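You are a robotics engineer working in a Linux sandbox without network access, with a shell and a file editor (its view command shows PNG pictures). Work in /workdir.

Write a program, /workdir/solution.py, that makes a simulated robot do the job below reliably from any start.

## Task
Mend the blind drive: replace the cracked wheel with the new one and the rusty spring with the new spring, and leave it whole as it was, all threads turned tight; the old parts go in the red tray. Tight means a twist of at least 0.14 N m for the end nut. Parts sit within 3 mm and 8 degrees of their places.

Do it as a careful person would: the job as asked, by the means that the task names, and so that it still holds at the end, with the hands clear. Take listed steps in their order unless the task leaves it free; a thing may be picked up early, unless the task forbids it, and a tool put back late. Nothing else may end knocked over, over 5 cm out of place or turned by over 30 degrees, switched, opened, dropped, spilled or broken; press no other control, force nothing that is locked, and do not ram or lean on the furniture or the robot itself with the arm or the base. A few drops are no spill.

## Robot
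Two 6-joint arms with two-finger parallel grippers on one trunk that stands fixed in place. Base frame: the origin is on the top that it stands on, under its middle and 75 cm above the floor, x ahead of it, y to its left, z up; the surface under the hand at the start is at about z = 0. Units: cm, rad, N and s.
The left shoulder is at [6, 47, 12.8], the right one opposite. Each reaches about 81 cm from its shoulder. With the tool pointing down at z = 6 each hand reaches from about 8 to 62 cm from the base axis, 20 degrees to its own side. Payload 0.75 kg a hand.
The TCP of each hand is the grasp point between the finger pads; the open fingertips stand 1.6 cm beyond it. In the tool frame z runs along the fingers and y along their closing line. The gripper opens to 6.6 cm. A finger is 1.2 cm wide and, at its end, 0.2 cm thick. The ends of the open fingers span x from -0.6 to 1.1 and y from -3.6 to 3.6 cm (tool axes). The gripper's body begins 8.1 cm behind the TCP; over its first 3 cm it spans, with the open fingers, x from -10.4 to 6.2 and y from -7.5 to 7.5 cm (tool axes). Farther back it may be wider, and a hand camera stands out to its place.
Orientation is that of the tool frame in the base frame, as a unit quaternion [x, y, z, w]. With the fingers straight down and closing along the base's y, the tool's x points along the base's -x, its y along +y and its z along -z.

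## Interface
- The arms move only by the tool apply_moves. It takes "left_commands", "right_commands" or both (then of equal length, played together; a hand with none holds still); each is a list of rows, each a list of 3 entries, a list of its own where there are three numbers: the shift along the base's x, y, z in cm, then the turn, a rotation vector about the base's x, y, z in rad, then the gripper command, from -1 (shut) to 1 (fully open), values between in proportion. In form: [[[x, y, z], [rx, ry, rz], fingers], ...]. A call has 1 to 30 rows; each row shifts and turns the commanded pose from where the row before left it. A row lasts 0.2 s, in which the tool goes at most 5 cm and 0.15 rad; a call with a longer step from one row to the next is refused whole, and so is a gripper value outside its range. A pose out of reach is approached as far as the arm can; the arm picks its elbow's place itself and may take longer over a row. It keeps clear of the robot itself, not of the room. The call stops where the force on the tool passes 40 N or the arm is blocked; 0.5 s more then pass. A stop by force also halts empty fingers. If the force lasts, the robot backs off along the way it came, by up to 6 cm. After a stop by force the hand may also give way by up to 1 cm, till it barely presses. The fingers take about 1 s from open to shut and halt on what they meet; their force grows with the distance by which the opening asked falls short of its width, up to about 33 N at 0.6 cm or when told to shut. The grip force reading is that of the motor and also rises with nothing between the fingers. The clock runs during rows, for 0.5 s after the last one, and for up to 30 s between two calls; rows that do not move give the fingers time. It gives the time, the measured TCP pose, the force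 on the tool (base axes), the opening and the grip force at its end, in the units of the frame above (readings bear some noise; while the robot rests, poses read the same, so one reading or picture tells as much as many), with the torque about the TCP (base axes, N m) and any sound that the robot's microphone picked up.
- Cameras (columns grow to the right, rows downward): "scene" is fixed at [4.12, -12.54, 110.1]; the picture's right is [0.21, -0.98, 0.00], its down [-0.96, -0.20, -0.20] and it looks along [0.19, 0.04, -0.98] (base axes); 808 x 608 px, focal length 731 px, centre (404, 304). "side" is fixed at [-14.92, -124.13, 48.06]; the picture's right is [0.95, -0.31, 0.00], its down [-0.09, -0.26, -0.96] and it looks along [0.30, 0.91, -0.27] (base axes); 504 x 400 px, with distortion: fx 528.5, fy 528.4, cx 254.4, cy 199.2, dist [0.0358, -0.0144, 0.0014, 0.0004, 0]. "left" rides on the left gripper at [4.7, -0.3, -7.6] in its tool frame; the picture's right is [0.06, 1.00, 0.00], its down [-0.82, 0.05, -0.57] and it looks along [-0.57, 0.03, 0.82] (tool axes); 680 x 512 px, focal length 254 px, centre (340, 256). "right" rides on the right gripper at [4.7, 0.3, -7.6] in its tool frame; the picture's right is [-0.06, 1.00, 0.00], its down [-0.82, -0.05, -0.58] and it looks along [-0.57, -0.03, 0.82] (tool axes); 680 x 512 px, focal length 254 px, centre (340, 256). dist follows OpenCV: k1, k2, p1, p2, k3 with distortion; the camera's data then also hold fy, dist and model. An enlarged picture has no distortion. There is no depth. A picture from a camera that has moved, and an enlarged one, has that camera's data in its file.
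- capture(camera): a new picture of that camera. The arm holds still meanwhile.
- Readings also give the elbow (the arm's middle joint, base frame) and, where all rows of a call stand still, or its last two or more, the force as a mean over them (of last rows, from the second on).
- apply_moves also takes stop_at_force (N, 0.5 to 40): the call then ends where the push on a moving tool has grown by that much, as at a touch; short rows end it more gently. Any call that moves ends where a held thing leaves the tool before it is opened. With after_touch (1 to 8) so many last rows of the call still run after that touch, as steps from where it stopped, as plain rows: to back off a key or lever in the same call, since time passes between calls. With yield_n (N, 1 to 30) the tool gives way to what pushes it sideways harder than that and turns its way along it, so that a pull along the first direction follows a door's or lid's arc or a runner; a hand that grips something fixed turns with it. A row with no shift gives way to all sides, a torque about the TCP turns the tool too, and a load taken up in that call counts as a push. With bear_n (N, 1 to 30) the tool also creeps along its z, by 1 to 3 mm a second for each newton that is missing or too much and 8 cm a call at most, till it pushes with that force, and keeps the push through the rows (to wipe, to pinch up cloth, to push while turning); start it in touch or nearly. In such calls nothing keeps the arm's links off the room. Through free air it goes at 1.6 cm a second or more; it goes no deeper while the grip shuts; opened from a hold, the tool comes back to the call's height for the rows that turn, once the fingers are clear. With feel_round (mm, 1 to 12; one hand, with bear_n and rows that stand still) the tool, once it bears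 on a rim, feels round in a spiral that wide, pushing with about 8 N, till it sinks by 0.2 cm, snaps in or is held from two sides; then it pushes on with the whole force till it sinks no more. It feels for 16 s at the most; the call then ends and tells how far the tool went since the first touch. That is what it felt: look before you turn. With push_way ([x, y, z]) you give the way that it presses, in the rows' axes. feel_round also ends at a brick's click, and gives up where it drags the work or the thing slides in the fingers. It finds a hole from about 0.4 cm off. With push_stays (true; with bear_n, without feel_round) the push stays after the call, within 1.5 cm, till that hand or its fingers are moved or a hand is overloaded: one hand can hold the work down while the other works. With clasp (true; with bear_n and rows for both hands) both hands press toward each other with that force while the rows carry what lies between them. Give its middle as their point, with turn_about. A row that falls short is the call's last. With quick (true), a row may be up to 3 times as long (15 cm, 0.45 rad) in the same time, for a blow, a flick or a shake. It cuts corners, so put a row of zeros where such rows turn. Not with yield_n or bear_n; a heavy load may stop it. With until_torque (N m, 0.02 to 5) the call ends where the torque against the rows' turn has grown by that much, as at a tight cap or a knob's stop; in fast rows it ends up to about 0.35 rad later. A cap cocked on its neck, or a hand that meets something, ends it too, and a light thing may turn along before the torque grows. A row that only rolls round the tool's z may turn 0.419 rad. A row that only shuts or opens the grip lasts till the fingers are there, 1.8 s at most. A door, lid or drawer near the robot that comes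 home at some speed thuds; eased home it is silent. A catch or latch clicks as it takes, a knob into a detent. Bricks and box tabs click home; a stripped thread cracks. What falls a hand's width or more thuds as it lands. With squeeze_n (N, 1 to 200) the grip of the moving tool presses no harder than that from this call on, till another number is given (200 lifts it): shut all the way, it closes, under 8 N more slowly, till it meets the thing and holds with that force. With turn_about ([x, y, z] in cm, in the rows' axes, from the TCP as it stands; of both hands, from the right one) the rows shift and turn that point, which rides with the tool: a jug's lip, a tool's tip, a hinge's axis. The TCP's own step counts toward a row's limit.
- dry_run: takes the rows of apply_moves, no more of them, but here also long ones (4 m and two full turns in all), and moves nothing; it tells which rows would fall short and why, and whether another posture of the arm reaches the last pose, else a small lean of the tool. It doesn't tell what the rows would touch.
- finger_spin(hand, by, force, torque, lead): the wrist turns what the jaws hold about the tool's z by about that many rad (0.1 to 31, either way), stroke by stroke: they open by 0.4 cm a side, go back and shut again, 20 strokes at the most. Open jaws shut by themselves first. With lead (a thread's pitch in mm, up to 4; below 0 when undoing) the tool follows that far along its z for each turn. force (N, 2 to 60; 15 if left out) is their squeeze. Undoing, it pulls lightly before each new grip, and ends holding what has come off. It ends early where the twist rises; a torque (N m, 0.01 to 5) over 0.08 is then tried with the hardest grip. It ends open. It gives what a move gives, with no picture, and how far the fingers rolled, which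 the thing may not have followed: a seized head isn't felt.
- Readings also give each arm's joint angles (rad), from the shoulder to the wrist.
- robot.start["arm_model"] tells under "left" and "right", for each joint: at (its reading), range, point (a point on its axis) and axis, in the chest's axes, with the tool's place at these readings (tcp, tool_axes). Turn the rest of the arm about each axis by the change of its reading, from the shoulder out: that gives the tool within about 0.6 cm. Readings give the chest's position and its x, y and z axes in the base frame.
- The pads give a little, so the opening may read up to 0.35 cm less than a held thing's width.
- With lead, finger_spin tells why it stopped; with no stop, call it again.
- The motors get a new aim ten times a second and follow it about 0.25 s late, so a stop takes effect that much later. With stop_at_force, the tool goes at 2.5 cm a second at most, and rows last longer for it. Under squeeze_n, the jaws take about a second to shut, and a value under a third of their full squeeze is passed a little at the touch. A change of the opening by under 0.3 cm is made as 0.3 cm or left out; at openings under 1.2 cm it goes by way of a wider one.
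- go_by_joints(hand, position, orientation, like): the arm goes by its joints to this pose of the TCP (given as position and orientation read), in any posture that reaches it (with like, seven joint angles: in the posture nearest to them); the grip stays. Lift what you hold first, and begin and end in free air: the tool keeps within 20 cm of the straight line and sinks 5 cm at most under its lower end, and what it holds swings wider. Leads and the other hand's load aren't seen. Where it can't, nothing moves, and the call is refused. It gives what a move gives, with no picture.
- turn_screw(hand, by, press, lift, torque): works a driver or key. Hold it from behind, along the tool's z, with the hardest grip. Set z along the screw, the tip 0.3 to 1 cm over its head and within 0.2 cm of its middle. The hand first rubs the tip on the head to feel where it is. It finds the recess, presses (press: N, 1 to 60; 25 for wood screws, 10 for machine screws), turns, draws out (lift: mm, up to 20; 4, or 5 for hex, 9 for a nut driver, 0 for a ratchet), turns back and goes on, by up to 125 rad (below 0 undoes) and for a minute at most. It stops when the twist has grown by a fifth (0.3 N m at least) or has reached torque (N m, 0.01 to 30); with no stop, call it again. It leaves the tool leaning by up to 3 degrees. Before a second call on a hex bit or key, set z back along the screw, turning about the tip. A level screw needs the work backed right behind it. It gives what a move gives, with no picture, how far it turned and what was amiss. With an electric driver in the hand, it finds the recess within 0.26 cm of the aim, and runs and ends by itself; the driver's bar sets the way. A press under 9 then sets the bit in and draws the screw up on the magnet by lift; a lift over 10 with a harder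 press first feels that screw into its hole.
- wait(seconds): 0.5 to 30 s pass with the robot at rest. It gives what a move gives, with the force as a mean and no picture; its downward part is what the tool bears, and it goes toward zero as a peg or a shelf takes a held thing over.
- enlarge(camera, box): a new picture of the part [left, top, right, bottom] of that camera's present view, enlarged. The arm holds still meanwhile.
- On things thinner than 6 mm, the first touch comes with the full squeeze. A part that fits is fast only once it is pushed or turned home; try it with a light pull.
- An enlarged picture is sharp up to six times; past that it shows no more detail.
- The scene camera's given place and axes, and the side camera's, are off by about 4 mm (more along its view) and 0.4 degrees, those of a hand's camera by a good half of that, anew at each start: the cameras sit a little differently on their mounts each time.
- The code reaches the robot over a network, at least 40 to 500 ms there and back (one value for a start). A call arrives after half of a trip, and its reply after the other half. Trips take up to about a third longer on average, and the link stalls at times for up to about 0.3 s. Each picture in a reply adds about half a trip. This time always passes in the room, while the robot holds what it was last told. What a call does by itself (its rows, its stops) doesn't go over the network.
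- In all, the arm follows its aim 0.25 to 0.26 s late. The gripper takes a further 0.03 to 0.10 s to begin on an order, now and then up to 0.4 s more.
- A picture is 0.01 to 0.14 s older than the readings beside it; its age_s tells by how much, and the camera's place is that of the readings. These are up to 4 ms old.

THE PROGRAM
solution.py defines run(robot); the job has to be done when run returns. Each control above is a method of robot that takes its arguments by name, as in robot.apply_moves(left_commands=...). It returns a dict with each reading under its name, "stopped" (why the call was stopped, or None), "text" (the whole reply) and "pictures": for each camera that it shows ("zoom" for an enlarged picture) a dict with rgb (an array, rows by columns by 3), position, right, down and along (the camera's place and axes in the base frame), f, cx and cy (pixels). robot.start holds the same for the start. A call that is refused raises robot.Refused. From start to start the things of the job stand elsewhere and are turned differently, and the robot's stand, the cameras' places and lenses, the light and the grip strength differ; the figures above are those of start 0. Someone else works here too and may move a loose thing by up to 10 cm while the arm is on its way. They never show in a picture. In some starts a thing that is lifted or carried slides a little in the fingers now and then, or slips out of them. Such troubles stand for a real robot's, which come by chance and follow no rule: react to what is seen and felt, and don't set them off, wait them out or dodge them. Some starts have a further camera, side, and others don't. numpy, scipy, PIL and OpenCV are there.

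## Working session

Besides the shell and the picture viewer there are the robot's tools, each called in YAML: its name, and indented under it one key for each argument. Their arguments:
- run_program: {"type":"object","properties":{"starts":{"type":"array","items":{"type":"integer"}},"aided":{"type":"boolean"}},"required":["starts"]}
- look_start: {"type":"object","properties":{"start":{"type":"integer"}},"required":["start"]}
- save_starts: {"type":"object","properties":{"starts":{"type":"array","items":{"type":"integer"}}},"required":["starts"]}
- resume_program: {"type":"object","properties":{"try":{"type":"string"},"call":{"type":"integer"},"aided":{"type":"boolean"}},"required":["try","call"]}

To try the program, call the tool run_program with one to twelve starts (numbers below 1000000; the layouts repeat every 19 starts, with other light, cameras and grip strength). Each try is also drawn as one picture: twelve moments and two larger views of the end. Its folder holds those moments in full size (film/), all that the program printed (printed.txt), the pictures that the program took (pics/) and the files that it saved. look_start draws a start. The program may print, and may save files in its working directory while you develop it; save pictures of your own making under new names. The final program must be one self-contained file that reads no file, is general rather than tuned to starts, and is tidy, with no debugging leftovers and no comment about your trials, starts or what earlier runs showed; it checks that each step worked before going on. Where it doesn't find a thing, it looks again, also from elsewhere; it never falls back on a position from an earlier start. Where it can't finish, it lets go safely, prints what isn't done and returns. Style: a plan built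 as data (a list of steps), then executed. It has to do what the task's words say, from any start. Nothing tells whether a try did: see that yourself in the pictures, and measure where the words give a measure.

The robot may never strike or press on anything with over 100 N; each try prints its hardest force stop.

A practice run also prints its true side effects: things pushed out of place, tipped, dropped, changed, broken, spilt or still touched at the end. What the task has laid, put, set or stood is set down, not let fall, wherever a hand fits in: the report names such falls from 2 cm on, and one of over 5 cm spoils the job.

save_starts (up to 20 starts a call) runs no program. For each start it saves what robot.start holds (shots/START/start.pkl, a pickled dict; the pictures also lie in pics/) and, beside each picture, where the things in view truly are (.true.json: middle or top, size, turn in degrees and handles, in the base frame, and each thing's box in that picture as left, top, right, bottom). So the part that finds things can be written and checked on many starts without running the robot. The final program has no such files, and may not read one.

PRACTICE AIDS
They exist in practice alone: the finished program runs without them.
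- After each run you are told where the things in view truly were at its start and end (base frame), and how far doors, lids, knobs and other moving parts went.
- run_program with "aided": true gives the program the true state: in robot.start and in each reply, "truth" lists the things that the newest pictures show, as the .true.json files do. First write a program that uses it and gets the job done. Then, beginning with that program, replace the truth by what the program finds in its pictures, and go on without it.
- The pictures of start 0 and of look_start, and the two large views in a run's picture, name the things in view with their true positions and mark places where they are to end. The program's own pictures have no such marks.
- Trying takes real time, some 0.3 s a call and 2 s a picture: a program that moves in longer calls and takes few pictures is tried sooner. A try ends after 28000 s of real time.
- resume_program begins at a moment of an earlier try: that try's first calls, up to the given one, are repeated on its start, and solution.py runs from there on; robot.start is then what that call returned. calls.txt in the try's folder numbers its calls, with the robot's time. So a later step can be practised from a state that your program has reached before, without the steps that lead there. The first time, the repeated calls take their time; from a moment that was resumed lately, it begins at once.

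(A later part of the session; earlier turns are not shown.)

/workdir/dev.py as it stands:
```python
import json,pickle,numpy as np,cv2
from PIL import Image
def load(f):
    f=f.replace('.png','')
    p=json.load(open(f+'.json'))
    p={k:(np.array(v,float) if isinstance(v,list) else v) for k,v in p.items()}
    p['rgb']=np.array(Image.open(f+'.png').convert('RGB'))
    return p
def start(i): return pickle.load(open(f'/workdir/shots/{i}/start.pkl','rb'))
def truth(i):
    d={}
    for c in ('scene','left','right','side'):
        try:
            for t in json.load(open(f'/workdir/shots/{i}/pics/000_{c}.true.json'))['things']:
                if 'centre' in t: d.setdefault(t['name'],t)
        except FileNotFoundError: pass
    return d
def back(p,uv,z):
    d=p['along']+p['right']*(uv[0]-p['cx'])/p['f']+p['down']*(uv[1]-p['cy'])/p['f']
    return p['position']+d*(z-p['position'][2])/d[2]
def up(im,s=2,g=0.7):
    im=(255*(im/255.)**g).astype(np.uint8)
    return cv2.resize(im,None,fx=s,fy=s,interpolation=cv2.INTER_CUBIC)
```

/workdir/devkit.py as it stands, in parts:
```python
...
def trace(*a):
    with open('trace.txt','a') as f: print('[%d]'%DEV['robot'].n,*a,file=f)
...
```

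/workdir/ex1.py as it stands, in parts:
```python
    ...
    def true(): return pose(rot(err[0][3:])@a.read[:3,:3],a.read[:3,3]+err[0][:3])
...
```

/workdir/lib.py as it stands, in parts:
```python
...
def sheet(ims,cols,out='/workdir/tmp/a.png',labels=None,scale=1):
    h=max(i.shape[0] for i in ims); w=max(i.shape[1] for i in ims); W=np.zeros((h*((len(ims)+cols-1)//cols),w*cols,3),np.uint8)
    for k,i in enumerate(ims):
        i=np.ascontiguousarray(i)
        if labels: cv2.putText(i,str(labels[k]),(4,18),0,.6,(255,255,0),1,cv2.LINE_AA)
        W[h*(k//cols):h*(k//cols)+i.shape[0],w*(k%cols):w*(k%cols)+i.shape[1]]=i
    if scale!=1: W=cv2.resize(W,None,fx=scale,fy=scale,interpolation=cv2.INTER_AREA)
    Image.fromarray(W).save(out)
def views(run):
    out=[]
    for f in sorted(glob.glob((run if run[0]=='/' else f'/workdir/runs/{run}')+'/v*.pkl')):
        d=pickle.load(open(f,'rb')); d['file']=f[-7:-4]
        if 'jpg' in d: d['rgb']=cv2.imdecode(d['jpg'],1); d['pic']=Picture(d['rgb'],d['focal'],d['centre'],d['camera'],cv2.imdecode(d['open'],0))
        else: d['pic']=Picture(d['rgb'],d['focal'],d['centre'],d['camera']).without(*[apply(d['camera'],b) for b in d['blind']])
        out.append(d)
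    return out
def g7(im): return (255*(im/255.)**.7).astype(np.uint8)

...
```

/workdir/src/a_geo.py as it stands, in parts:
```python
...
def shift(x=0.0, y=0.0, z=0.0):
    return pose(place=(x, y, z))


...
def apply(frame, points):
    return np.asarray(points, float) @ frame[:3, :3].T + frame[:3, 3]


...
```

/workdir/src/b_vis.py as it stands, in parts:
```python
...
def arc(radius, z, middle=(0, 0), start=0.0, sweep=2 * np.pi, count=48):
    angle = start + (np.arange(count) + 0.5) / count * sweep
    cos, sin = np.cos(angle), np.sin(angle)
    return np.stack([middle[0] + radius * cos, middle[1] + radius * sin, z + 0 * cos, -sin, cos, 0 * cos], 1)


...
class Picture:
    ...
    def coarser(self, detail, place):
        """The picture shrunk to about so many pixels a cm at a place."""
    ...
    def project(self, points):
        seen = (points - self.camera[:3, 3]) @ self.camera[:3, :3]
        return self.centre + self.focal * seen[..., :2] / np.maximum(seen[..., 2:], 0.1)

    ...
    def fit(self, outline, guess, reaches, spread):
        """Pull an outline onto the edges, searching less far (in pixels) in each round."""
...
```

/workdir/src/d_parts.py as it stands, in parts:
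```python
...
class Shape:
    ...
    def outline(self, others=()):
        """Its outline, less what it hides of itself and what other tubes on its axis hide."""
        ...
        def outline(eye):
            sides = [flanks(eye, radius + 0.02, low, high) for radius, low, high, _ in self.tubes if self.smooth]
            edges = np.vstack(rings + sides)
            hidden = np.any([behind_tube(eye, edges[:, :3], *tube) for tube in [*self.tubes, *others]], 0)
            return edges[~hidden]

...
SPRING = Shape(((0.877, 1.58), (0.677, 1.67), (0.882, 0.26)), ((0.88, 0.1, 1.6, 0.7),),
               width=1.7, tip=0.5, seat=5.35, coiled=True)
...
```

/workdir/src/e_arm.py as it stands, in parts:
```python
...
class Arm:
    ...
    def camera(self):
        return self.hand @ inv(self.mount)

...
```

View /workdir/tmp/a.png

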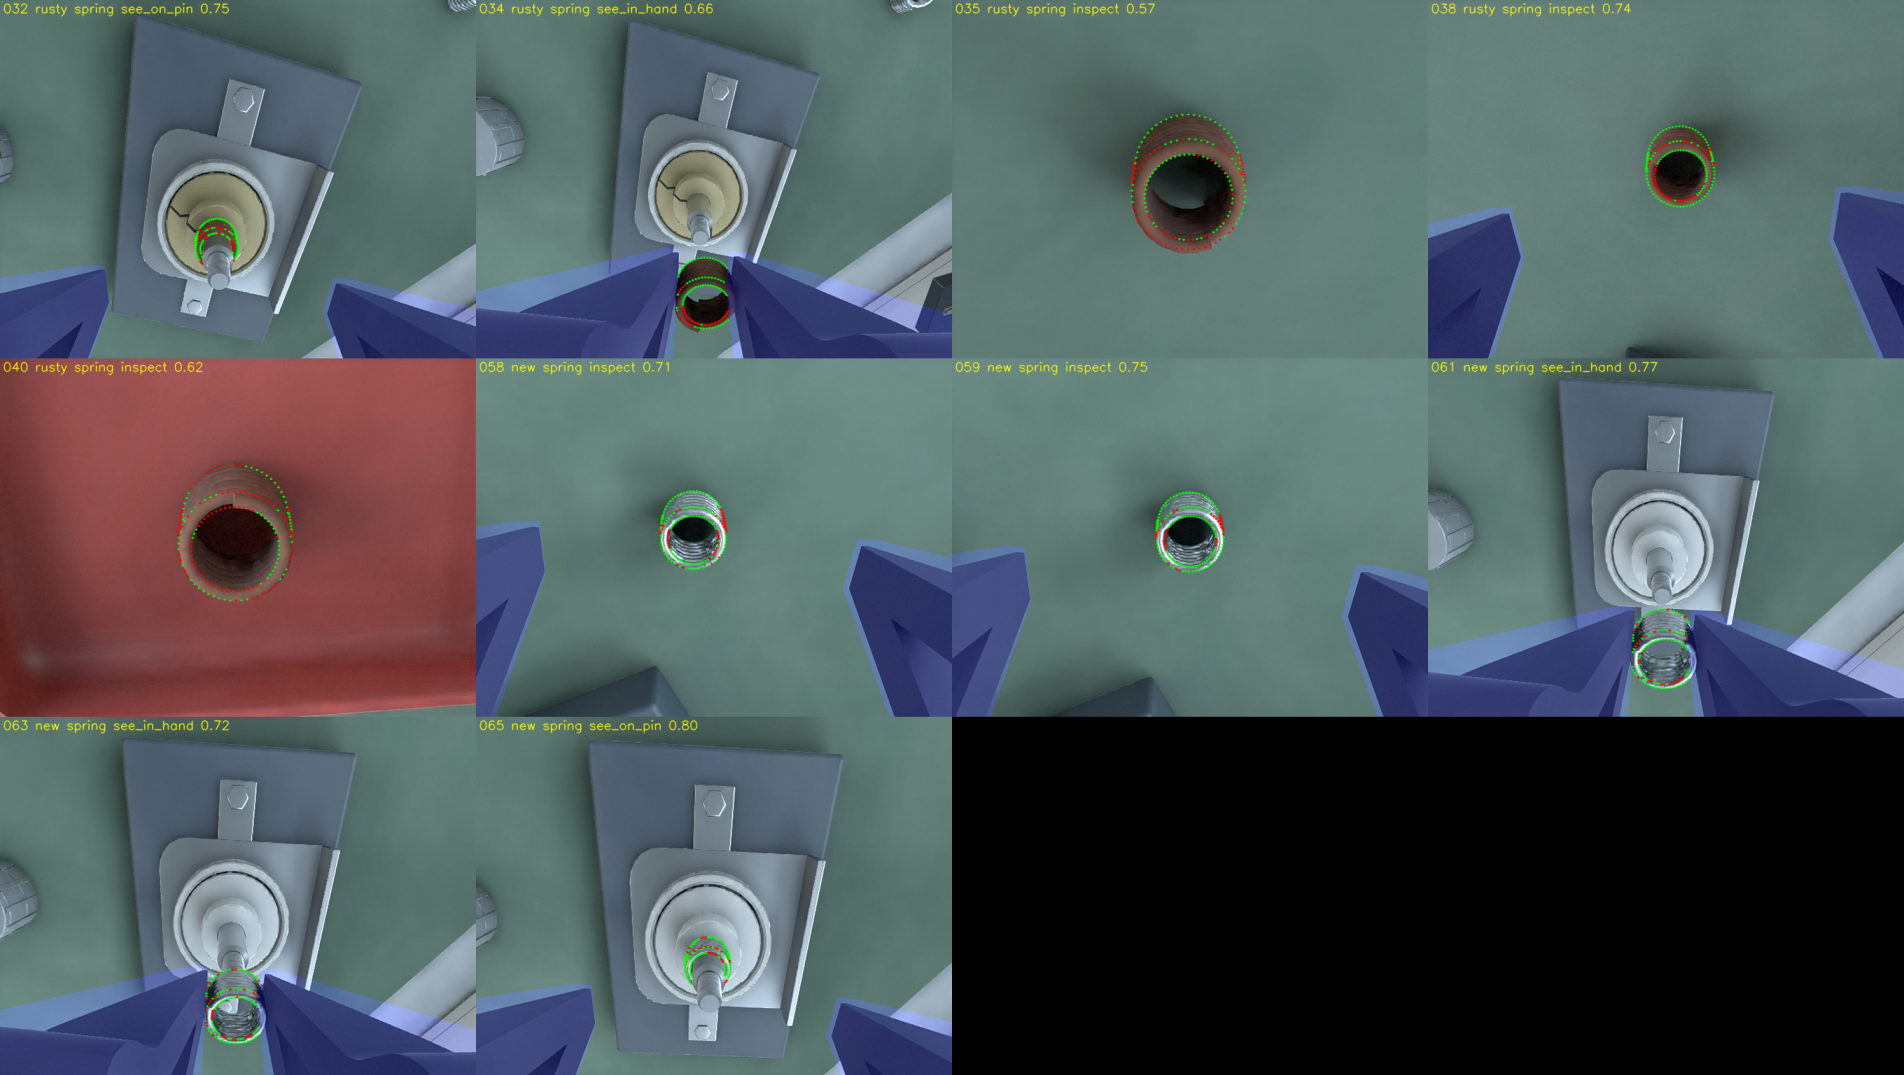

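```bash
cd /workdir && cat tmp/s2.py | head -30; sed -n '/===== new spring table/,$p' runs/014_start22/trace.txt | cut -c1-170 | head -75; cat > tmp/s7.py <<'E'
import sys; sys.path.insert(0,'/workdir')
from lib import *
V=[(r,v) for r in('013_start19','013_start22','014_start2','014_start22') for v in views(r) if 'new spring see_in_hand' in v['tag']]
ims=[];L=[]
for r,v in V:
    p=v['pic']; G=v['guesses'][0]; c=p.project(apply(G,[0,0,.9])); s=p.focal/norm(G[:3,3]-p.camera[:3,3])
    k=150/s; M=np.float32([[k,0,235-k*c[0]],[0,k,270-k*c[1]]]); im=cv2.warpAffine(g7(p.rgb),M,(470,540),flags=cv2.INTER_CUBIC)
    for u in p.project(apply(G,arc(.79,1.62,count=24)[:,:3])): cv2.circle(im,tuple((M@np.r_[u,1]).astype(int)),2,(255,0,0),-1)
    ims.append(im); L.append(r[2:]+' '+v['file']+' %.0fpx/cm'%s)
sheet(ims,4,labels=L)
E
python3 tmp/s7.py
```

```text
import sys; sys.path.insert(0,'/workdir')
from lib import *
import time
V=[v for r in ('013_start19','013_start22','011_start4') for v in views(r) if 'spring' in v['tag'] and v['file']!='079']
def helix(R=.79,w=.11,turns=7,H=1.8,hand=1,others=(),per=30):
    a=(np.arange(turns*per)+.5)/per*2*np.pi; k=(H-2*w)/turns/2/np.pi
    c=np.c_[R*np.cos(a),hand*R*np.sin(a),w+k*a]; t=unit(np.c_[-R*np.sin(a),hand*R*np.cos(a),k+0*a])
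    b=np.linspace(0,turns*2*np.pi,turns*60); S=np.c_[R*np.cos(b),hand*R*np.sin(b),w+k*b]
    def outline(eye):
        n=unit(np.cross(t,c-eye)); P=np.vstack([c+w*n,c-w*n]); ray=unit(P-eye)
        al=ray@(S-eye).T; d2=((S-eye)**2).sum(1)-al**2
        hid=((d2<(.9*w)**2)&(al<norm(P-eye,axis=1)[:,None])).any(1)
        for tb in others: hid|=behind_tube(eye,P,*tb)
        return np.c_[P,np.vstack([t,t])][~hid]
    return outline
def others(v): return [(r,l-5.35,h-5.35,b) for r,l,h,b in BARE_PIN] if 'on_pin' in v['tag'] else []
if __name__=='__main__':
  for hand in (1,-1):
    ims=[];L=[]
    for v in V:
        p=v['pic'].coarser(55,v['pose'][:3,3]); o=helix(hand=hand,others=others(v)); T=v['pose']
        top=T@shift(z=1.65); 
        tl=[0] if 'hand' not in v['tag'] else [-.4,-.3,-.2,-.1,0,.1,.2,.3,.4]
        ax=p.camera[:3,0]
        G=[shift(*top[:3,3])@pose(rot(ax*t))@spin(y)@shift(z=-1.65) for t in tl for y in np.arange(8)*np.pi/4]
        t0=time.time(); F=p.search(o,G,.3,(.5,.5,.5,.08,.08,.5),12); f=F[0]
        print(hand,v['file'],v['tag'],'%.2f %d'%(f.support,f.count),[int(x.count) for x in F[1:6]],f.pose[:3,3],np.degrees(f.pose[:2,2]).round(1),'old',T[:3,3],'%.1fs'%(time.time()-t0))
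        q=v['pic']; c=q.project(apply(f.pose,(0,0,.9))); r=q.focal/norm(f.pose[:3,3]-q.camera[:3,3])*1.7; s=240/r
        M=np.float32([[s,0,240-c[0]*s],[0,s,240-c[1]*s]]); im=cv2.warpAffine(g7(q.rgb),M,(480,480),flags=cv2.INTER_CUBIC)
        for u in q.trace(o,f.pose)[1]: cv2.circle(im,tuple(np.round(((u-c)*s+240)*8).astype(int)),10,(0,255,0),-1,cv2.LINE_AA,3)
[271] ===== new spring table -> pin
[272] l move [34.31 18.67  7.  ]  miss [-0.8  0.8 -0.3  0.4  0.1  0. ] F [-2.  2.  1.] open 6.58
[273]    see new spring inspect 0.70 120 at [34.32 18.69  0.38] tilt [-0.2  0.2] off [ 0.1  0.2 -0.  -0.2 -0.2  0. ]
[274] l move [34.32 18.69  4.31]  miss [ 0.5 -0.1 -1.   0.1  0.1  0.2] F [-0. -1.  2.] open 3.08
[275] l move [34.32 18.69  3.41]  miss [ 1.3 -0.1 -0.2  0.1  0.1  0.1] F [1. 0. 2.] open 3.08
[276] l move [34.32 18.69  2.81]  miss [ 0.5  0.3 -0.1  0.3  0.   0.1] F [ 1. -1.  2.] open 3.08
[277] l move [34.32 18.69  2.51]  miss [-0.2  0.2 -0.7  0.2  0.  -0.1] F [ 1. -1.  2.] open 3.08
[278] l fingers (0,) 1.68
[279] l move [34.22 18.66  6.41]  miss [ 0.7 -0.3  0.9 -0.1 -0.1 -0.1] F [-1.  0. -2.] open 1.68
[279] ===== new spring hand -> pin
[280]    spot [35.6 -0.4  0.6]
[281] l move [35.58 -0.4   7.13]  miss [-0.2  0.9 -1.6 -0.   0.3 -0.3] F [ 2. -1.  2.] open 1.68
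[282] l move [35.58 -0.4   3.63]  miss [-0.   1.5 -2.8  0.3  0.3 -0.4] F [0. 0. 2.] open 1.68
[283] l move [35.58 -0.4   2.73] touch miss [ 0.   1.2 -1.2 -0.   0.1  0.1] F [ 2. -2.  1.] open 1.68
[284] l move [35.58 -0.4   2.43] touch miss [ 1.1 -0.4  2.4 -0.4 -0.3  0.1] F [-3.  5.  0.] open 1.68
[285] l move [35.58 -0.4   2.13] touch miss [ 1.6 -1.6  3.  -0.9 -0.5  0. ] F [ 1. -1.  2.] open 1.68
[286] l move [35.58 -0.4   1.83] touch miss [ 1.6 -2.1  5.5 -0.5 -0.3 -0. ] F [-3.  5.  3.] open 1.68
[288] l fingers (3.0,) 2.97
[289] l move [35.79 -0.8   4.57]  miss [ 0.3 -0.1 -3.5  0.1 -0.  -0.1] F [ 0. -0. -3.] open 2.97
[290] l move [35.78 -0.72  7.  ]  miss [-0.2  0.7 -2.   0.   0.2  0.2] F [-3.  4. -2.] open 6.58
[291]    see new spring inspect 0.65 111 at [35.9  -0.8   0.38] tilt [-0.4  0.2] off [ 1.2 -0.8 -0.4 -0.2 -0.4 -0. ]
[291] ===== new spring table -> pin
[292] l move [27.76 43.72 21.  ]  miss [-1.   0.1  6.3 -0.1 -1.8 -0.2] F [ 3. -2.  2.] open 6.58
[293] r move [35.9 -0.8  7. ]  miss [ -2.   -1.9 -12.5  -1.3   1.2   0. ] F [-2. -2.  1.] open 6.61
[294]    see new spring inspect 0.69 118 at [35.73 -0.46  0.45] tilt [-0.3  0. ] off [-1.7  3.4  0.7 -0.  -0.3 -0. ]
[295] r move [35.73 -0.46  4.38]  miss [ 2.  -0.4 -1.9  0.   0.   0.2] F [2. 2. 2.] open 3.11
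[296] r move [35.73 -0.46  3.48]  miss [ 0.4 -0.2  1.1  0.2 -0.2  0.3] F [0. 2. 1.] open 3.11
[297] r move [35.73 -0.46  2.88]  miss [-1.1  0.3  1.3  0.2 -0.1 -0.2] F [-0. -0.  1.] open 3.11
[298] r move [35.73 -0.46  2.58]  miss [ 2.3  0.3  0.9  0.2 -0.1 -0.2] F [-4. -5. -1.] open 3.11
[299] r move [35.73 -0.46  2.58]  miss [-0.9  0.8  0.9 -0.2  0.3 -0.2] F [ 1.  1. -2.] open 3.11
[300] r move [35.73 -0.46  2.58]  miss [ 0.2  1.5  1.1  0.1 -0.1 -0.1] F [3. 4. 0.] open 3.11
[301] r move [35.73 -0.46  2.58]  miss [-0.6  0.7 -1.3 -0.1  0.1 -0. ] F [ 4.  6. -0.] open 3.11
[302] r fingers (0,) 1.68
[303] r move [35.75 -0.54  6.46]  miss [-0.4 -0.4 -5.6 -0.4  0.2  0.1] F [ 0.  1. -2.] open 1.68
[303] ===== new spring hand -> pin
[304] r move [24.76 -3.98 16.38]  miss [-1.6 -1.7  2.4  0.7 -0.4 -0.1] F [2. 3. 0.] open 1.68
[305]    see block 0.89 320 at [24.81 -3.99  0.62] tilt [-0.1 -0.4] off [ 0.4 -0.7  0.2  0.4 -0.1 -0. ]
[305]    see new spring see_in_hand 0.57 77 at [24.56 -3.58 13.71] tilt [-0.1 -0.8] off [ 0.7  5.9 -4.   0.3  0.2  0. ]
[306] r move [24.68 -4.57 15.1 ]  miss [ 0.2  0.4 -1.9  0.1 -0.3  0.2] F [-1.  0.  2.] open 1.68
[307] r move [24.68 -4.57 14.5 ]  miss [ 0.3  0.2  0.8  0.2 -0.3  0. ] F [-1.  1.  1.] open 1.68
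[308]    see block 0.95 248 at [24.75 -3.98  0.62] tilt [-0.1 -0.5] off [-0.1 -0.4  0.2  0.5 -0.1  0.1]
[308]    see new spring see_in_hand 0.60 88 at [24.74 -3.91 10.96] tilt [-0.4 -0. ] off [ 0.3  1.5 -2.1  0.  -0.2 -0. ]
[309] r move [24.66 -4.73 15.01]  miss [ 0.7  0.4 -1.2 -0.1 -0.  -0. ] F [-1.  0. -2.] open 1.68
[310] r move [24.66 -4.73 14.81]  miss [-0.4 -0.4  2.3  0.6 -0.1 -0.2] F [3. 5. 0.] open 1.68
[311] r move [24.66 -4.73 14.71]  miss [-0.4 -0.3 -0.6 -0.3  0.4 -0. ] F [-2. -5. -2.] open 1.68
[312] r move [24.66 -4.73 13.96] touch miss [-0.4  0.   0.9 -0.1  0.2 -0. ] F [2. 1. 1.] open 1.68
[313] r move [24.66 -4.73 13.28] touch miss [-0.2  0.4  1.2  0.3 -0.  -0. ] F [0. 1. 2.] open 1.68
[314] r move [24.66 -4.73 12.6 ] touch miss [-0.4  0.5  1.3  0.2  0.1 -0.2] F [0. 1. 5.] open 1.68
[315] r move [24.65 -4.73 11.92] touch miss [ 0.1  0.6  6.7  0.6 -0.  -0.1] F [-0.  1. 12.] open 1.68
[316] r move [24.73 -4.77 12.99] touch miss [-1.4 -0.8 -0.3 -0.3  0.3 -0.2] F [-3. -4. -0.] open 1.68
[317] r move [24.73 -4.77 12.34] touch miss [-1.  -0.1  2.5  0.2  0.1  0. ] F [-2. -0.  8.] open 1.68
[318] r move [24.73 -4.77 11.73] touch miss [-0.6  0.5  8.4  0.3 -0.1  0.2] F [-1. -1. 12.] open 1.68
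[319] r move [24.61 -4.65 12.97] touch miss [ 0.4 -0.8 -0.4 -0.2  0.2 -0. ] F [-2. -5. -2.] open 1.68
[320] r move [24.61 -4.65 12.32] touch miss [ 0.8 -0.4  1.6  0.2  0.1  0. ] F [2. 2. 8.] open 1.68
[321] r move [24.61 -4.65 11.71] touch miss [ 0.9  0.   7.3  0.6 -0.  -0.1] F [ 1. -1. 14.] open 1.68
[322] r move [24.64 -4.82 12.84] touch miss [-0.7 -1.2  0.8 -0.2  0.2 -0. ] F [ 1. -1. -3.] open 1.68
[323] r move [24.64 -4.82 12.31] touch miss [-0.6 -1.2  1.3  0.1  0.  -0.3] F [-1. -1.  5.] open 1.68
[324] r move [24.63 -4.82 11.7 ] touch miss [-0.4 -0.9  7.3  0.2 -0.1  0.1] F [-1. -4. 14.] open 1.68
[325] r move [24.71 -4.66 12.84] touch miss [-0.4 -0.8  0.3 -0.   0.  -0. ] F [-2. -6. -1.] open 1.68
[326] r move [24.71 -4.66 12.12] touch miss [-0.2 -0.5  3.2  0.2 -0.1  0. ] F [ 0. -0.  9.] open 1.68
[327] r move [24.71 -4.66 11.37] touch miss [ 0.3 -0.2  8.9  0.5 -0.3  0. ] F [-1. -2. 13.] open 1.68
[328] r move [24.56 -4.74 12.67] touch miss [-0.8 -2.2 -1.8 -0.6  0.1 -0.2] F [-1. -4. -2.] open 1.68
[329] r move [24.56 -4.74 11.83] touch miss [-0.6 -1.9  4.4 -0.1 -0.1  0. ] F [ 0. -1. 11.] open 1.68
[330] r fingers (0,) 1.68
[331] r move [24.51 -4.91 16.5 ] touch miss [-0.5 -0.7  1.  -0.1  0.  -0.1] F [-0. -0. -2.] open 1.68
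[331] ===== new spring hand -> pin
[332] r move [24.32 -4.59 18.  ]  miss [-0.4 -1.1  0.8 -0.3  0.3 -0.2] F [-2. -6. -3.] open 1.68
[333]    see block 0.93 294 at [24.78 -3.99  0.61] tilt [-0.2 -0.4] off [ 0.  -0.3  0.1  0.4 -0.2  0. ]
[333]    see new spring see_in_hand 0.58 80 at [24.36 -4.49 14.74] tilt [0.3 0.4] off [-2.6 -3.4  2.6  0.  -0.  -0. ]
[334] r move [24.57 -4.25 15.55]  miss [ 0.4  0.1  0.3 -0.   0.2  0.1] F [1. 0. 2.] open 1.68
[335] r move [24.57 -4.25 14.95]  miss [ 0.3  0.4 -0.4 -0.   0.2  0.1] F [ 0. -0.  2.] open 1.68
[336]    see block 0.94 265 at [24.71 -4.02  0.61] tilt [ 0.  -0.3] off [-0.2 -0.4  0.1  0.3  0.   0.1]
[336]    see new spring see_in_hand 0.52 81 at [25.21 -3.5  11.27] tilt [-0.   0.3] off [ 4.8  5.2  2.2 -0.1 -0.2  0. ]
[337] r move [24.11 -4.78 15.02]  miss [-0.5  0.1  0.2 -0.3 -0.   0. ] F [3. 6. 0.] open 1.68
[338] r move [24.11 -4.78 14.82]  miss [ 0.8 -1.1 -0.4  0.3  0.   0. ] F [2. 4. 0.] open 1.68
```

View /workdir/tmp/a.png

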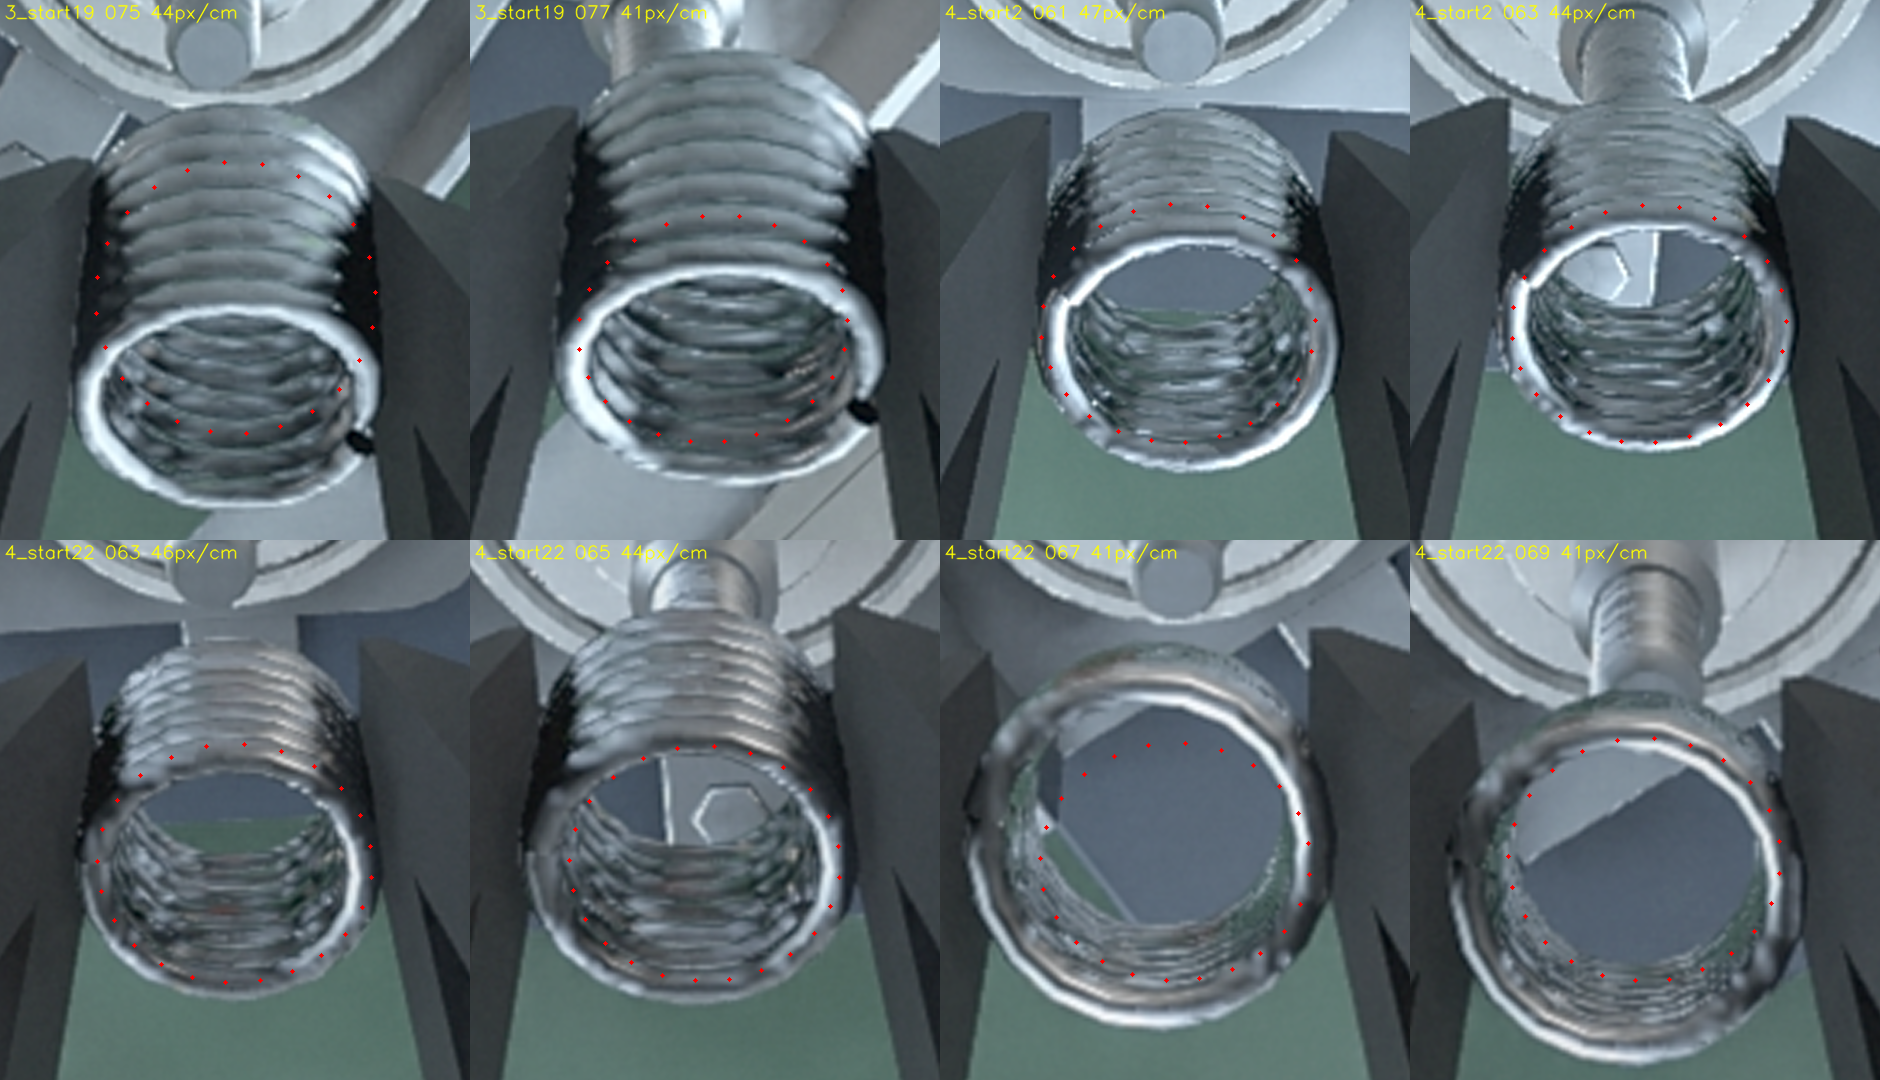

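```bash
cd /workdir && cat > tmp/s8.py <<'E'
import sys; sys.path.insert(0,'/workdir')
from lib import *
V=[(r,v) for r in('013_start19','013_start22','014_start2','014_start22') for v in views(r) if 'spring see_in_hand' in v['tag']]
ims=[];L=[];rel={}
for r,v in V:
    p=v['pic']; G=v['guesses'][0]
    key=(r,v['tag'])
    if key in rel: G=p.camera@rel[key]
    else: rel[key]=inv(p.camera)@G
    o=SPRING.outline(); q=p.coarser(30,G[:3,3])
    out=[]
    for z in np.arange(-.9,.61,.15):
        f=q.fit(o,G@shift(z=z),(3,2),(.01,.1,.3,.005,.005,.001)); out.append((f.count,f.support,(inv(G)@f.pose)[:3,3],f))
    print(r,v['file'],v['tag'],' '.join('%.2f:%d'%(x[2][2],x[0]) for x in out))
    b=max(out,key=lambda x:x[0]); f=b[3]; print('     best',b[1].round(2),b[2])
    c=p.project(apply(G,[0,0,.9])); s=p.focal/norm(G[:3,3]-p.camera[:3,3])
    k=110/s; M=np.float32([[k,0,170-k*c[0]],[0,k,200-k*c[1]]]); im=cv2.warpAffine(g7(p.rgb),M,(340,400),flags=cv2.INTER_CUBIC)
    for u in p.trace(o,f.pose)[1]: cv2.circle(im,tuple((M@np.r_[u,1]).astype(int)),2,(255,0,0),-1)
    ims.append(im); L.append(r[2:]+' '+v['file']+' %.2f'%f.support)
sheet(ims,4,labels=L)
E
python3 tmp/s8.py
```

```text
013_start19 034 rusty spring see_in_hand -1.17:67 -0.82:53 -0.72:42 -0.56:38 -0.39:34 0.05:48 0.09:55 0.09:47 0.32:56 0.37:54 0.56:40
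     best 0.49 [-0.001  0.014 -1.166]
013_start19 075 new spring see_in_hand -1.03:82 -0.74:76 -0.72:80 -0.43:82 -0.17:77 -0.17:78 0.08:70 0.36:73 0.36:72 0.57:59 0.42:68
     best 0.6 [ 0.    -0.006 -1.026]
013_start19 077 new spring see_in_hand -0.81:81 -0.78:83 -0.73:84 -0.56:70 -0.26:83 -0.20:79 -0.01:79 0.18:78 0.45:72 0.45:60 0.72:71
     best 0.64 [ 0.001  0.001 -0.729]
014_start2 034 rusty spring see_in_hand -0.96:39 -0.68:46 -0.66:44 -0.35:36 -0.34:45 0.05:47 0.15:75 0.19:69 0.19:68 0.46:25 0.59:31
     best 0.66 [0.001 0.048 0.145]
014_start2 061 new spring see_in_hand -1.06:73 -0.80:60 -0.64:61 -0.54:75 -0.27:77 -0.20:64 0.06:72 0.05:70 0.38:71 0.38:65 0.45:36
     best 0.61 [ 0.001  0.003 -0.271]
014_start2 063 new spring see_in_hand -0.82:56 -0.92:62 -0.65:68 -0.48:58 -0.38:61 -0.19:65 0.07:69 0.08:67 0.38:63 0.40:58 0.37:35
     best 0.57 [ 0.005 -0.018  0.065]
014_start22 034 rusty spring see_in_hand -0.94:39 -0.71:53 -0.47:60 -0.47:58 -0.24:56 -0.09:78 -0.09:80 -0.04:70 0.20:31 0.45:23 0.56:21
     best 0.67 [ 0.002  0.051 -0.089]
014_start22 063 new spring see_in_hand -0.86:70 -0.78:66 -0.56:72 -0.46:66 -0.25:60 -0.10:81 -0.10:84 0.03:81 0.26:45 0.26:48 0.52:43
     best 0.71 [ 0.001 -0.074 -0.103]
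014_start22 065 new spring see_in_hand -0.88:63 -0.70:77 -0.45:81 -0.46:73 -0.28:71 -0.17:64 -0.01:66 0.03:80 0.28:56 0.30:58 0.50:40
     best 0.66 [ 0.001  0.04  -0.448]
014_start22 067 new spring see_in_hand -0.80:74 -0.78:67 -0.68:70 -0.48:62 -0.32:72 -0.10:58 -0.02:55 0.07:45 0.05:44 0.30:32 0.58:21
     best 0.57 [ 0.002  0.049 -0.803]
014_start22 069 new spring see_in_hand -0.93:69 -0.66:67 -0.63:67 -0.44:56 -0.32:64 -0.06:68 -0.05:65 0.09:41 0.08:44 0.37:20 0.53:24
     best 0.52 [-0.001  0.005 -0.933]
```

View /workdir/tmp/a.png

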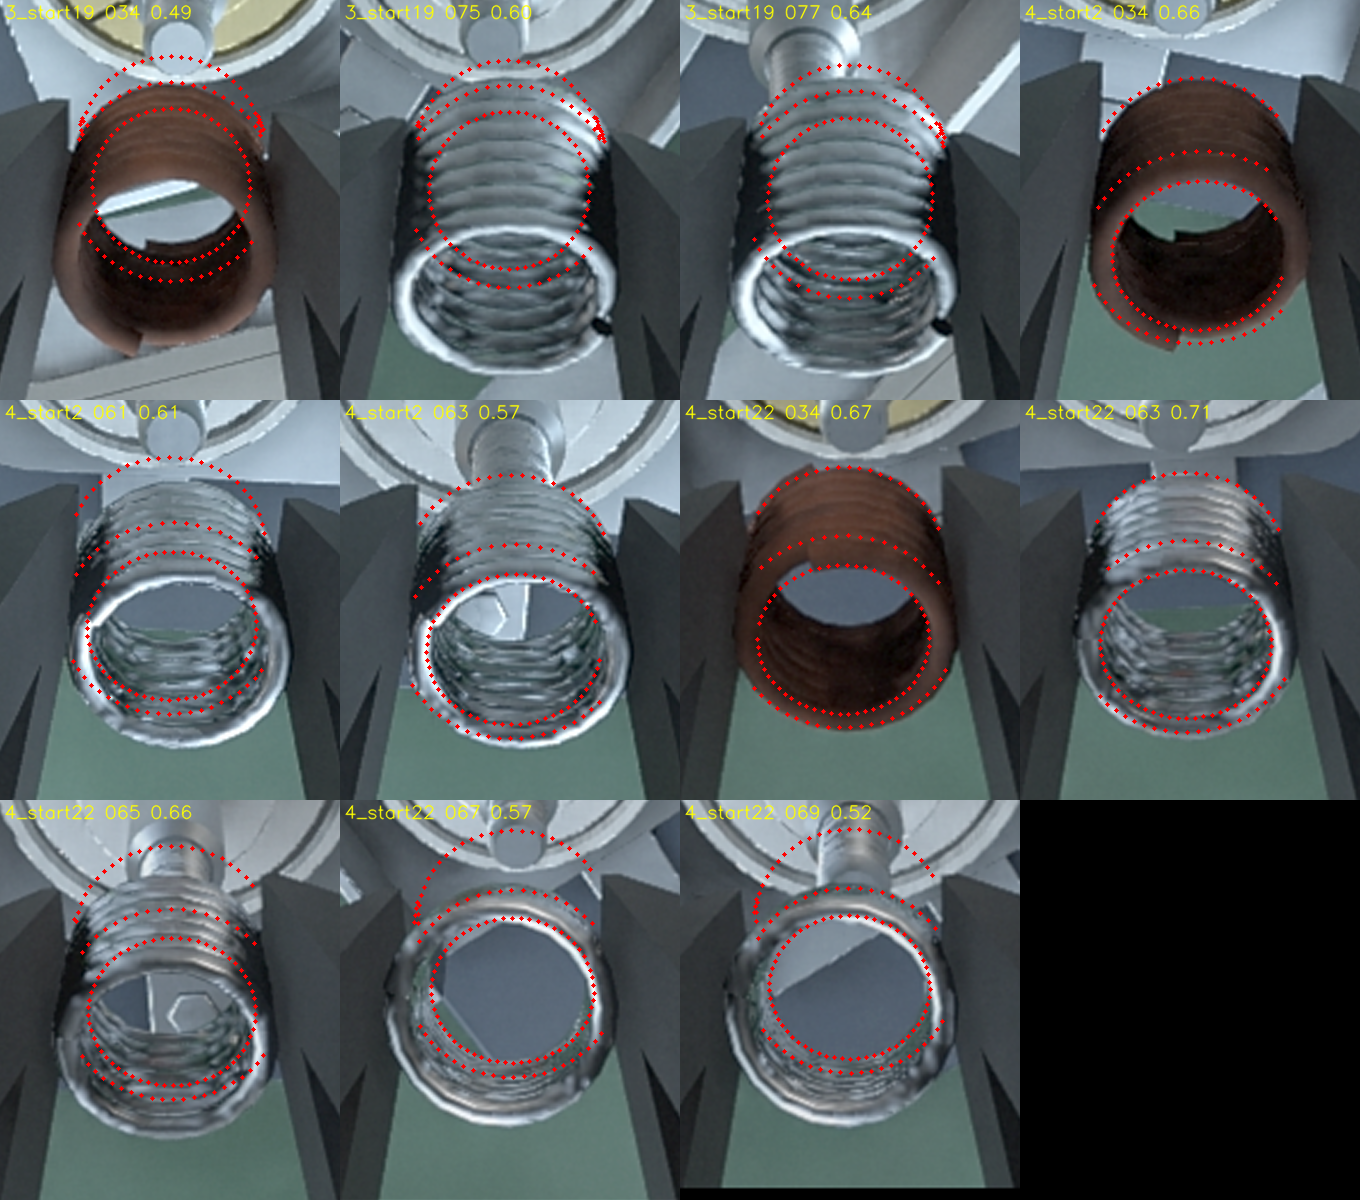

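```bash
cd /workdir && cat > tmp/rng.py <<'E'
import sys; sys.path.insert(0,'/workdir')
from lib import *
for i in range(19):
    T={}
    for c in('scene','left','right','side'):
        try:
            for x in json.load(open(f'/workdir/shots/{i}/pics/000_{c}.true.json'))['things']:
                if 'centre' in x: T[x['name']]=x
        except Exception as e: pass
    if i==0: print(list(T)); print(T['new spring'])
    skip=('chain guard','cracked wheel','rusty spring','tube adapter','brass collar','end nut')
    print(i,' | '.join('%s %.0f,%.0f'%(n[:14],*x['centre'][:2])+('' if 'new' in n else ' s%s'%np.round(x.get('size',[0])).astype(int).tolist()) for n,x in T.items() if n not in skip))
E
python3 tmp/rng.py; grep -n "see .*inspect" runs/014_start22/trace.txt | tail -32 | cut -c1-150; ls runs/014_start22/pics | wc -l
```

```text
['blind bracket block', 'chain guard', 'new wheel', 'new spring', 'tube adapter', 'brass collar', 'end nut', 'cracked wheel', 'square bowl', 'wire rack', 'red tray']
{'name': 'new spring', 'centre': [26.2, -0.7, 1.5], 'size': [1.8, 1.8, 1.8], 'yaw': 13.0, 'tilt': 0, 'foot_top_z': [0.6, 2.4], 'box': [254, 229, 260, 237]}
0 blind bracket  37,16 s[14, 10, 10] | new wheel 14,19 | new spring 26,-1 | square bowl 55,70 s[9, 9, 4] | wire rack 52,64 s[33, 21, 17] | red tray 20,-28 s[13, 10, 2]
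1 blind bracket  33,9 s[14, 10, 10] | new wheel 27,41 | new spring 30,20 | red tray 27,-12 s[13, 10, 2] | blind drive le 61,5 s[42, 19, 26] | green work boa 33,17 s[72, 30, 1] | square bowl 60,-27 s[9, 9, 4]
2 blind bracket  36,12 s[14, 10, 10] | new wheel 24,36 | new spring 37,26 | red tray 24,-17 s[13, 10, 2] | green work boa 33,10 s[72, 30, 1] | blind drive le 62,11 s[42, 19, 26] | square bowl 52,60 s[9, 9, 4]
3 blind bracket  25,-4 s[14, 10, 10] | new wheel 11,22 | new spring 29,20 | green work boa 28,1 s[72, 30, 1] | red tray 20,-27 s[13, 10, 2] | blind drive le 57,0 s[42, 19, 26] | square bowl 50,-49 s[9, 9, 4]
4 blind bracket  26,-6 s[14, 10, 10] | new wheel 24,24 | new spring 31,23 | green work boa 33,3 s[72, 30, 1] | red tray 24,-24 s[13, 10, 2] | blind drive le 61,10 s[42, 19, 26] | square bowl 56,-43 s[9, 9, 4]
5 blind bracket  28,-4 s[14, 10, 10] | new wheel 24,21 | new spring 30,19 | green work boa 29,-3 s[72, 30, 1] | red tray 22,-31 s[13, 10, 2] | blind drive le 56,-3 s[42, 19, 26] | square bowl 50,49 s[9, 9, 4]
6 blind bracket  31,7 s[14, 10, 10] | new wheel 24,29 | new spring 36,26 | green work boa 33,5 s[72, 30, 1] | red tray 28,-24 s[13, 10, 2] | blind drive le 62,3 s[42, 19, 26] | square bowl 44,60 s[9, 9, 4]
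7 blind bracket  34,10 s[14, 10, 10] | new wheel 12,28 | new spring 34,29 | green work boa 33,9 s[72, 30, 1] | red tray 25,-19 s[13, 10, 2] | square bowl 60,-33 s[9, 9, 4] | blind drive le 63,12 s[42, 19, 26] | wire rack 50,70 s[33, 21, 17]
8 blind bracket  28,6 s[14, 10, 10] | new wheel 23,31 | new spring 37,26 | red tray 27,-20 s[13, 10, 2] | green work boa 33,8 s[72, 30, 1] | blind drive le 62,15 s[42, 19, 26]
9 blind bracket  37,5 s[14, 10, 10] | new wheel 18,25 | new spring 34,26 | green work boa 33,6 s[72, 30, 1] | red tray 25,-22 s[13, 10, 2] | blind drive le 60,5 s[42, 19, 26] | square bowl 59,-38 s[9, 9, 4]
10 blind bracket  24,-9 s[14, 10, 10] | new wheel 16,21 | new spring 35,18 | green work boa 29,0 s[72, 30, 1] | blind drive le 57,5 s[42, 19, 26] | red tray 23,-28 s[13, 10, 2] | square bowl 55,-42 s[9, 9, 4]
11 blind bracket  38,9 s[14, 10, 10] | new wheel 18,21 | new spring 34,20 | green work boa 34,5 s[72, 30, 1] | red tray 28,-23 s[13, 10, 2] | blind drive le 62,5 s[42, 19, 26] | square bowl 46,58 s[9, 9, 4]
12 blind bracket  30,-4 s[14, 10, 10] | new wheel 18,25 | new spring 36,25 | green work boa 30,4 s[72, 30, 1] | red tray 24,-24 s[13, 10, 2] | blind drive le 59,4 s[42, 19, 26] | square bowl 59,-47 s[9, 9, 4]
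13 blind bracket  28,2 s[14, 10, 10] | new wheel 14,24 | new spring 35,19 | green work boa 28,4 s[72, 30, 1] | blind drive le 57,-1 s[42, 19, 26] | red tray 19,-24 s[13, 10, 2] | square bowl 44,58 s[9, 9, 4]
14 blind bracket  29,0 s[14, 10, 10] | new wheel 15,21 | new spring 36,18 | green work boa 29,1 s[72, 30, 1] | red tray 23,-28 s[13, 10, 2] | blind drive le 57,0 s[42, 19, 26] | square bowl 45,50 s[9, 9, 4]
15 blind bracket  33,4 s[14, 10, 10] | new wheel 19,26 | new spring 28,21 | green work boa 27,2 s[72, 30, 1] | red tray 19,-26 s[13, 10, 2] | blind drive le 57,1 s[42, 19, 26] | square bowl 54,-44 s[9, 9, 4]
16 blind bracket  37,16 s[14, 10, 10] | new wheel 24,24 | new spring 33,6 | green work boa 27,-0 s[72, 30, 1] | blind drive le 57,2 s[42, 19, 26] | square bowl 45,50 s[9, 9, 4] | red tray 18,-28 s[13, 10, 2]
17 blind bracket  27,8 s[14, 10, 10] | new wheel 22,25 | new spring 32,26 | green work boa 34,4 s[72, 30, 1] | red tray 27,-24 s[13, 10, 2] | blind drive le 62,-1 s[42, 19, 26] | square bowl 49,61 s[9, 9, 4]
18 blind bracket  28,4 s[14, 10, 10] | new wheel 18,27 | new spring 38,9 | red tray 26,-20 s[13, 10, 2] | green work boa 33,8 s[72, 30, 1] | blind drive le 62,7 s[42, 19, 26] | square bowl 59,-39 s[9, 9, 4]
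284:[263]    see new spring inspect 0.24 40 at [15.82 33.01  0.26] tilt [-0.  0.] off [ 8.9 26.3 -3.5 -0.  -0.   0. ]
291:[271]    see new spring inspect 0.67 115 at [34.31 18.67  0.39] tilt [-0.1  0.2] off [ 8.  -1.  -2.2 -0.2 -0.1 -0. ]
294:[273]    see new spring inspect 0.70 120 at [34.32 18.69  0.38] tilt [-0.2  0.2] off [ 0.1  0.2 -0.  -0.2 -0.2  0. ]
312:[291]    see new spring inspect 0.65 111 at [35.9  -0.8   0.38] tilt [-0.4  0.2] off [ 1.2 -0.8 -0.4 -0.2 -0.4 -0. ]
316:[294]    see new spring inspect 0.69 118 at [35.73 -0.46  0.45] tilt [-0.3  0. ] off [-1.7  3.4  0.7 -0.  -0.3 -0. ]
404:[374]    see new spring inspect 0.22 38 at [15.86 33.01  0.37] tilt [-0.1  0.1] off [ 9.1 26.  -2.3 -0.1 -0.1 -0. ]
406:[376]    see new spring inspect 0.21 35 at [15.89 37.05  0.68] tilt [0.  0.2] off [ 3.9 19.5  0.6 -0.2  0.   0. ]
409:[380]    see new spring inspect 0.41 70 at [ 17.18 -13.78   0.45] tilt [-0.1  0.1] off [ 6.6 -2.4 -1.3 -0.1 -0.1 -0. ]
415:[388]    see new spring inspect 0.18 31 at [ 51.98 -11.16   1.19] tilt [0.2 0. ] off [19.  -3.6  4.1 -0.   0.2  0. ]
417:[390]    see new spring inspect 0.21 35 at [ 24.02 -32.22   1.26] tilt [-0.   0.1] off [-14.2 -14.1   5.3  -0.1  -0.    0. ]
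419:[392]    see new spring inspect 0.04 7 at [ 27.76 -33.68   0.53] tilt [-0. -0.] off [-17.6 -22.5  -0.5   0.   -0.    0. ]
424:[398]    see new spring inspect 0.04 7 at [ 45.66 -46.25   0.34] tilt [ 0. -0.] off [ 25.3 -29.7   0.6   0.    0.    0. ]
426:[400]    see new spring inspect 0.04 7 at [ 45.14 -51.31   0.86] tilt [ 0. -0.] off [ 17.9 -27.7   1.2   0.    0.   -0. ]
428:[402]    see new spring inspect 0.13 22 at [ 40.21 -34.33   0.63] tilt [0.  0.1] off [ 10.  -20.7   0.2  -0.1   0.   -0. ]
441:[419]    see new spring inspect 0.23 39 at [15.85 33.02  0.26] tilt [ 0. -0.] off [ 9.1 26.1 -3.4  0.   0.   0. ]
443:[421]    see new spring inspect 0.19 32 at [16.07 35.72  0.47] tilt [-0.1 -0. ] off [ 5.6  6.2 -1.5  0.  -0.1  0. ]
446:[425]    see new spring inspect 0.46 78 at [ 17.47 -13.43  -0.33] tilt [-0.  -0.2] off [10.   0.5 -9.2  0.2 -0.  -0. ]
455:[436]    see new spring inspect 0.21 35 at [15.83 33.01  0.47] tilt [-0.  -0.1] off [ 9.1 26.  -1.3  0.1 -0.   0. ]
457:[438]    see new spring inspect 0.22 37 at [15.79 32.31  0.46] tilt [-0.   0.2] off [  2.9 -27.9  -1.6  -0.2  -0.    0. ]
464:[446]    see new spring inspect 0.20 34 at [15.82 33.03  0.29] tilt [ 0.  -0.1] off [ 8.8 26.1 -3.2  0.1  0.   0. ]
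466:[448]    see new spring inspect 0.19 32 at [16.07 35.69  0.47] tilt [-0.1  0. ] off [ 5.7  5.9 -1.5 -0.  -0.1 -0. ]
473:[456]    see new spring inspect 0.20 34 at [15.83 33.04  0.29] tilt [ 0. -0.] off [ 8.8 26.1 -3.1  0.   0.   0. ]
475:[458]    see new spring inspect 0.22 38 at [15.81 32.29  0.43] tilt [0.  0.2] off [  3.1 -28.2  -1.9  -0.2   0.    0. ]
478:[462]    see new spring inspect 0.37 63 at [ 17.16 -13.74  -0.08] tilt [0.  0.1] off [ 6.5 -2.1 -6.7 -0.1  0.  -0. ]
484:[470]    see new spring inspect 0.05 8 at [ 47.97 -44.26   0.47] tilt [-0.  0.] off [ 26.2 -19.6  -0.4  -0.   -0.    0. ]
486:[472]    see new spring inspect 0.12 21 at [ 24.22 -31.88   0.88] tilt [ 0.  -0.1] off [-12.2 -11.    2.2   0.1   0.   -0. ]
491:[478]    see new spring inspect 0.14 24 at [ 40.2  -34.32   0.71] tilt [0. 0.] off [ 10.6 -23.8  -0.5  -0.    0.   -0. ]
493:[480]    see new spring inspect 0.09 16 at [ 34.63 -34.09   0.58] tilt [0.  0.1] off [  0.3 -22.2  -0.9  -0.1   0.   -0. ]
501:[491]    see new spring inspect 0.13 23 at [45.7  42.29  0.31] tilt [ 0. -0.] off [23.7 26.4 -3.   0.   0.  -0. ]
503:[493]    see new spring inspect 0.00 0 at [39.7  32.18  0.69] tilt [ 0. -0.] off [37.6 10.5  0.  -0.   0.  -0. ]
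505:[495]    see new spring inspect 0.00 0 at [33.9  31.76  0.75] tilt [-0.  0.] off [28.8  4.1  0.   0.  -0.   0. ]
510:[501]    see new spring inspect 0.06 11 at [43.12 29.89  0.8 ] tilt [0. 0.] off [ 11.  -20.1   0.5  -0.    0.    0. ]
222
```

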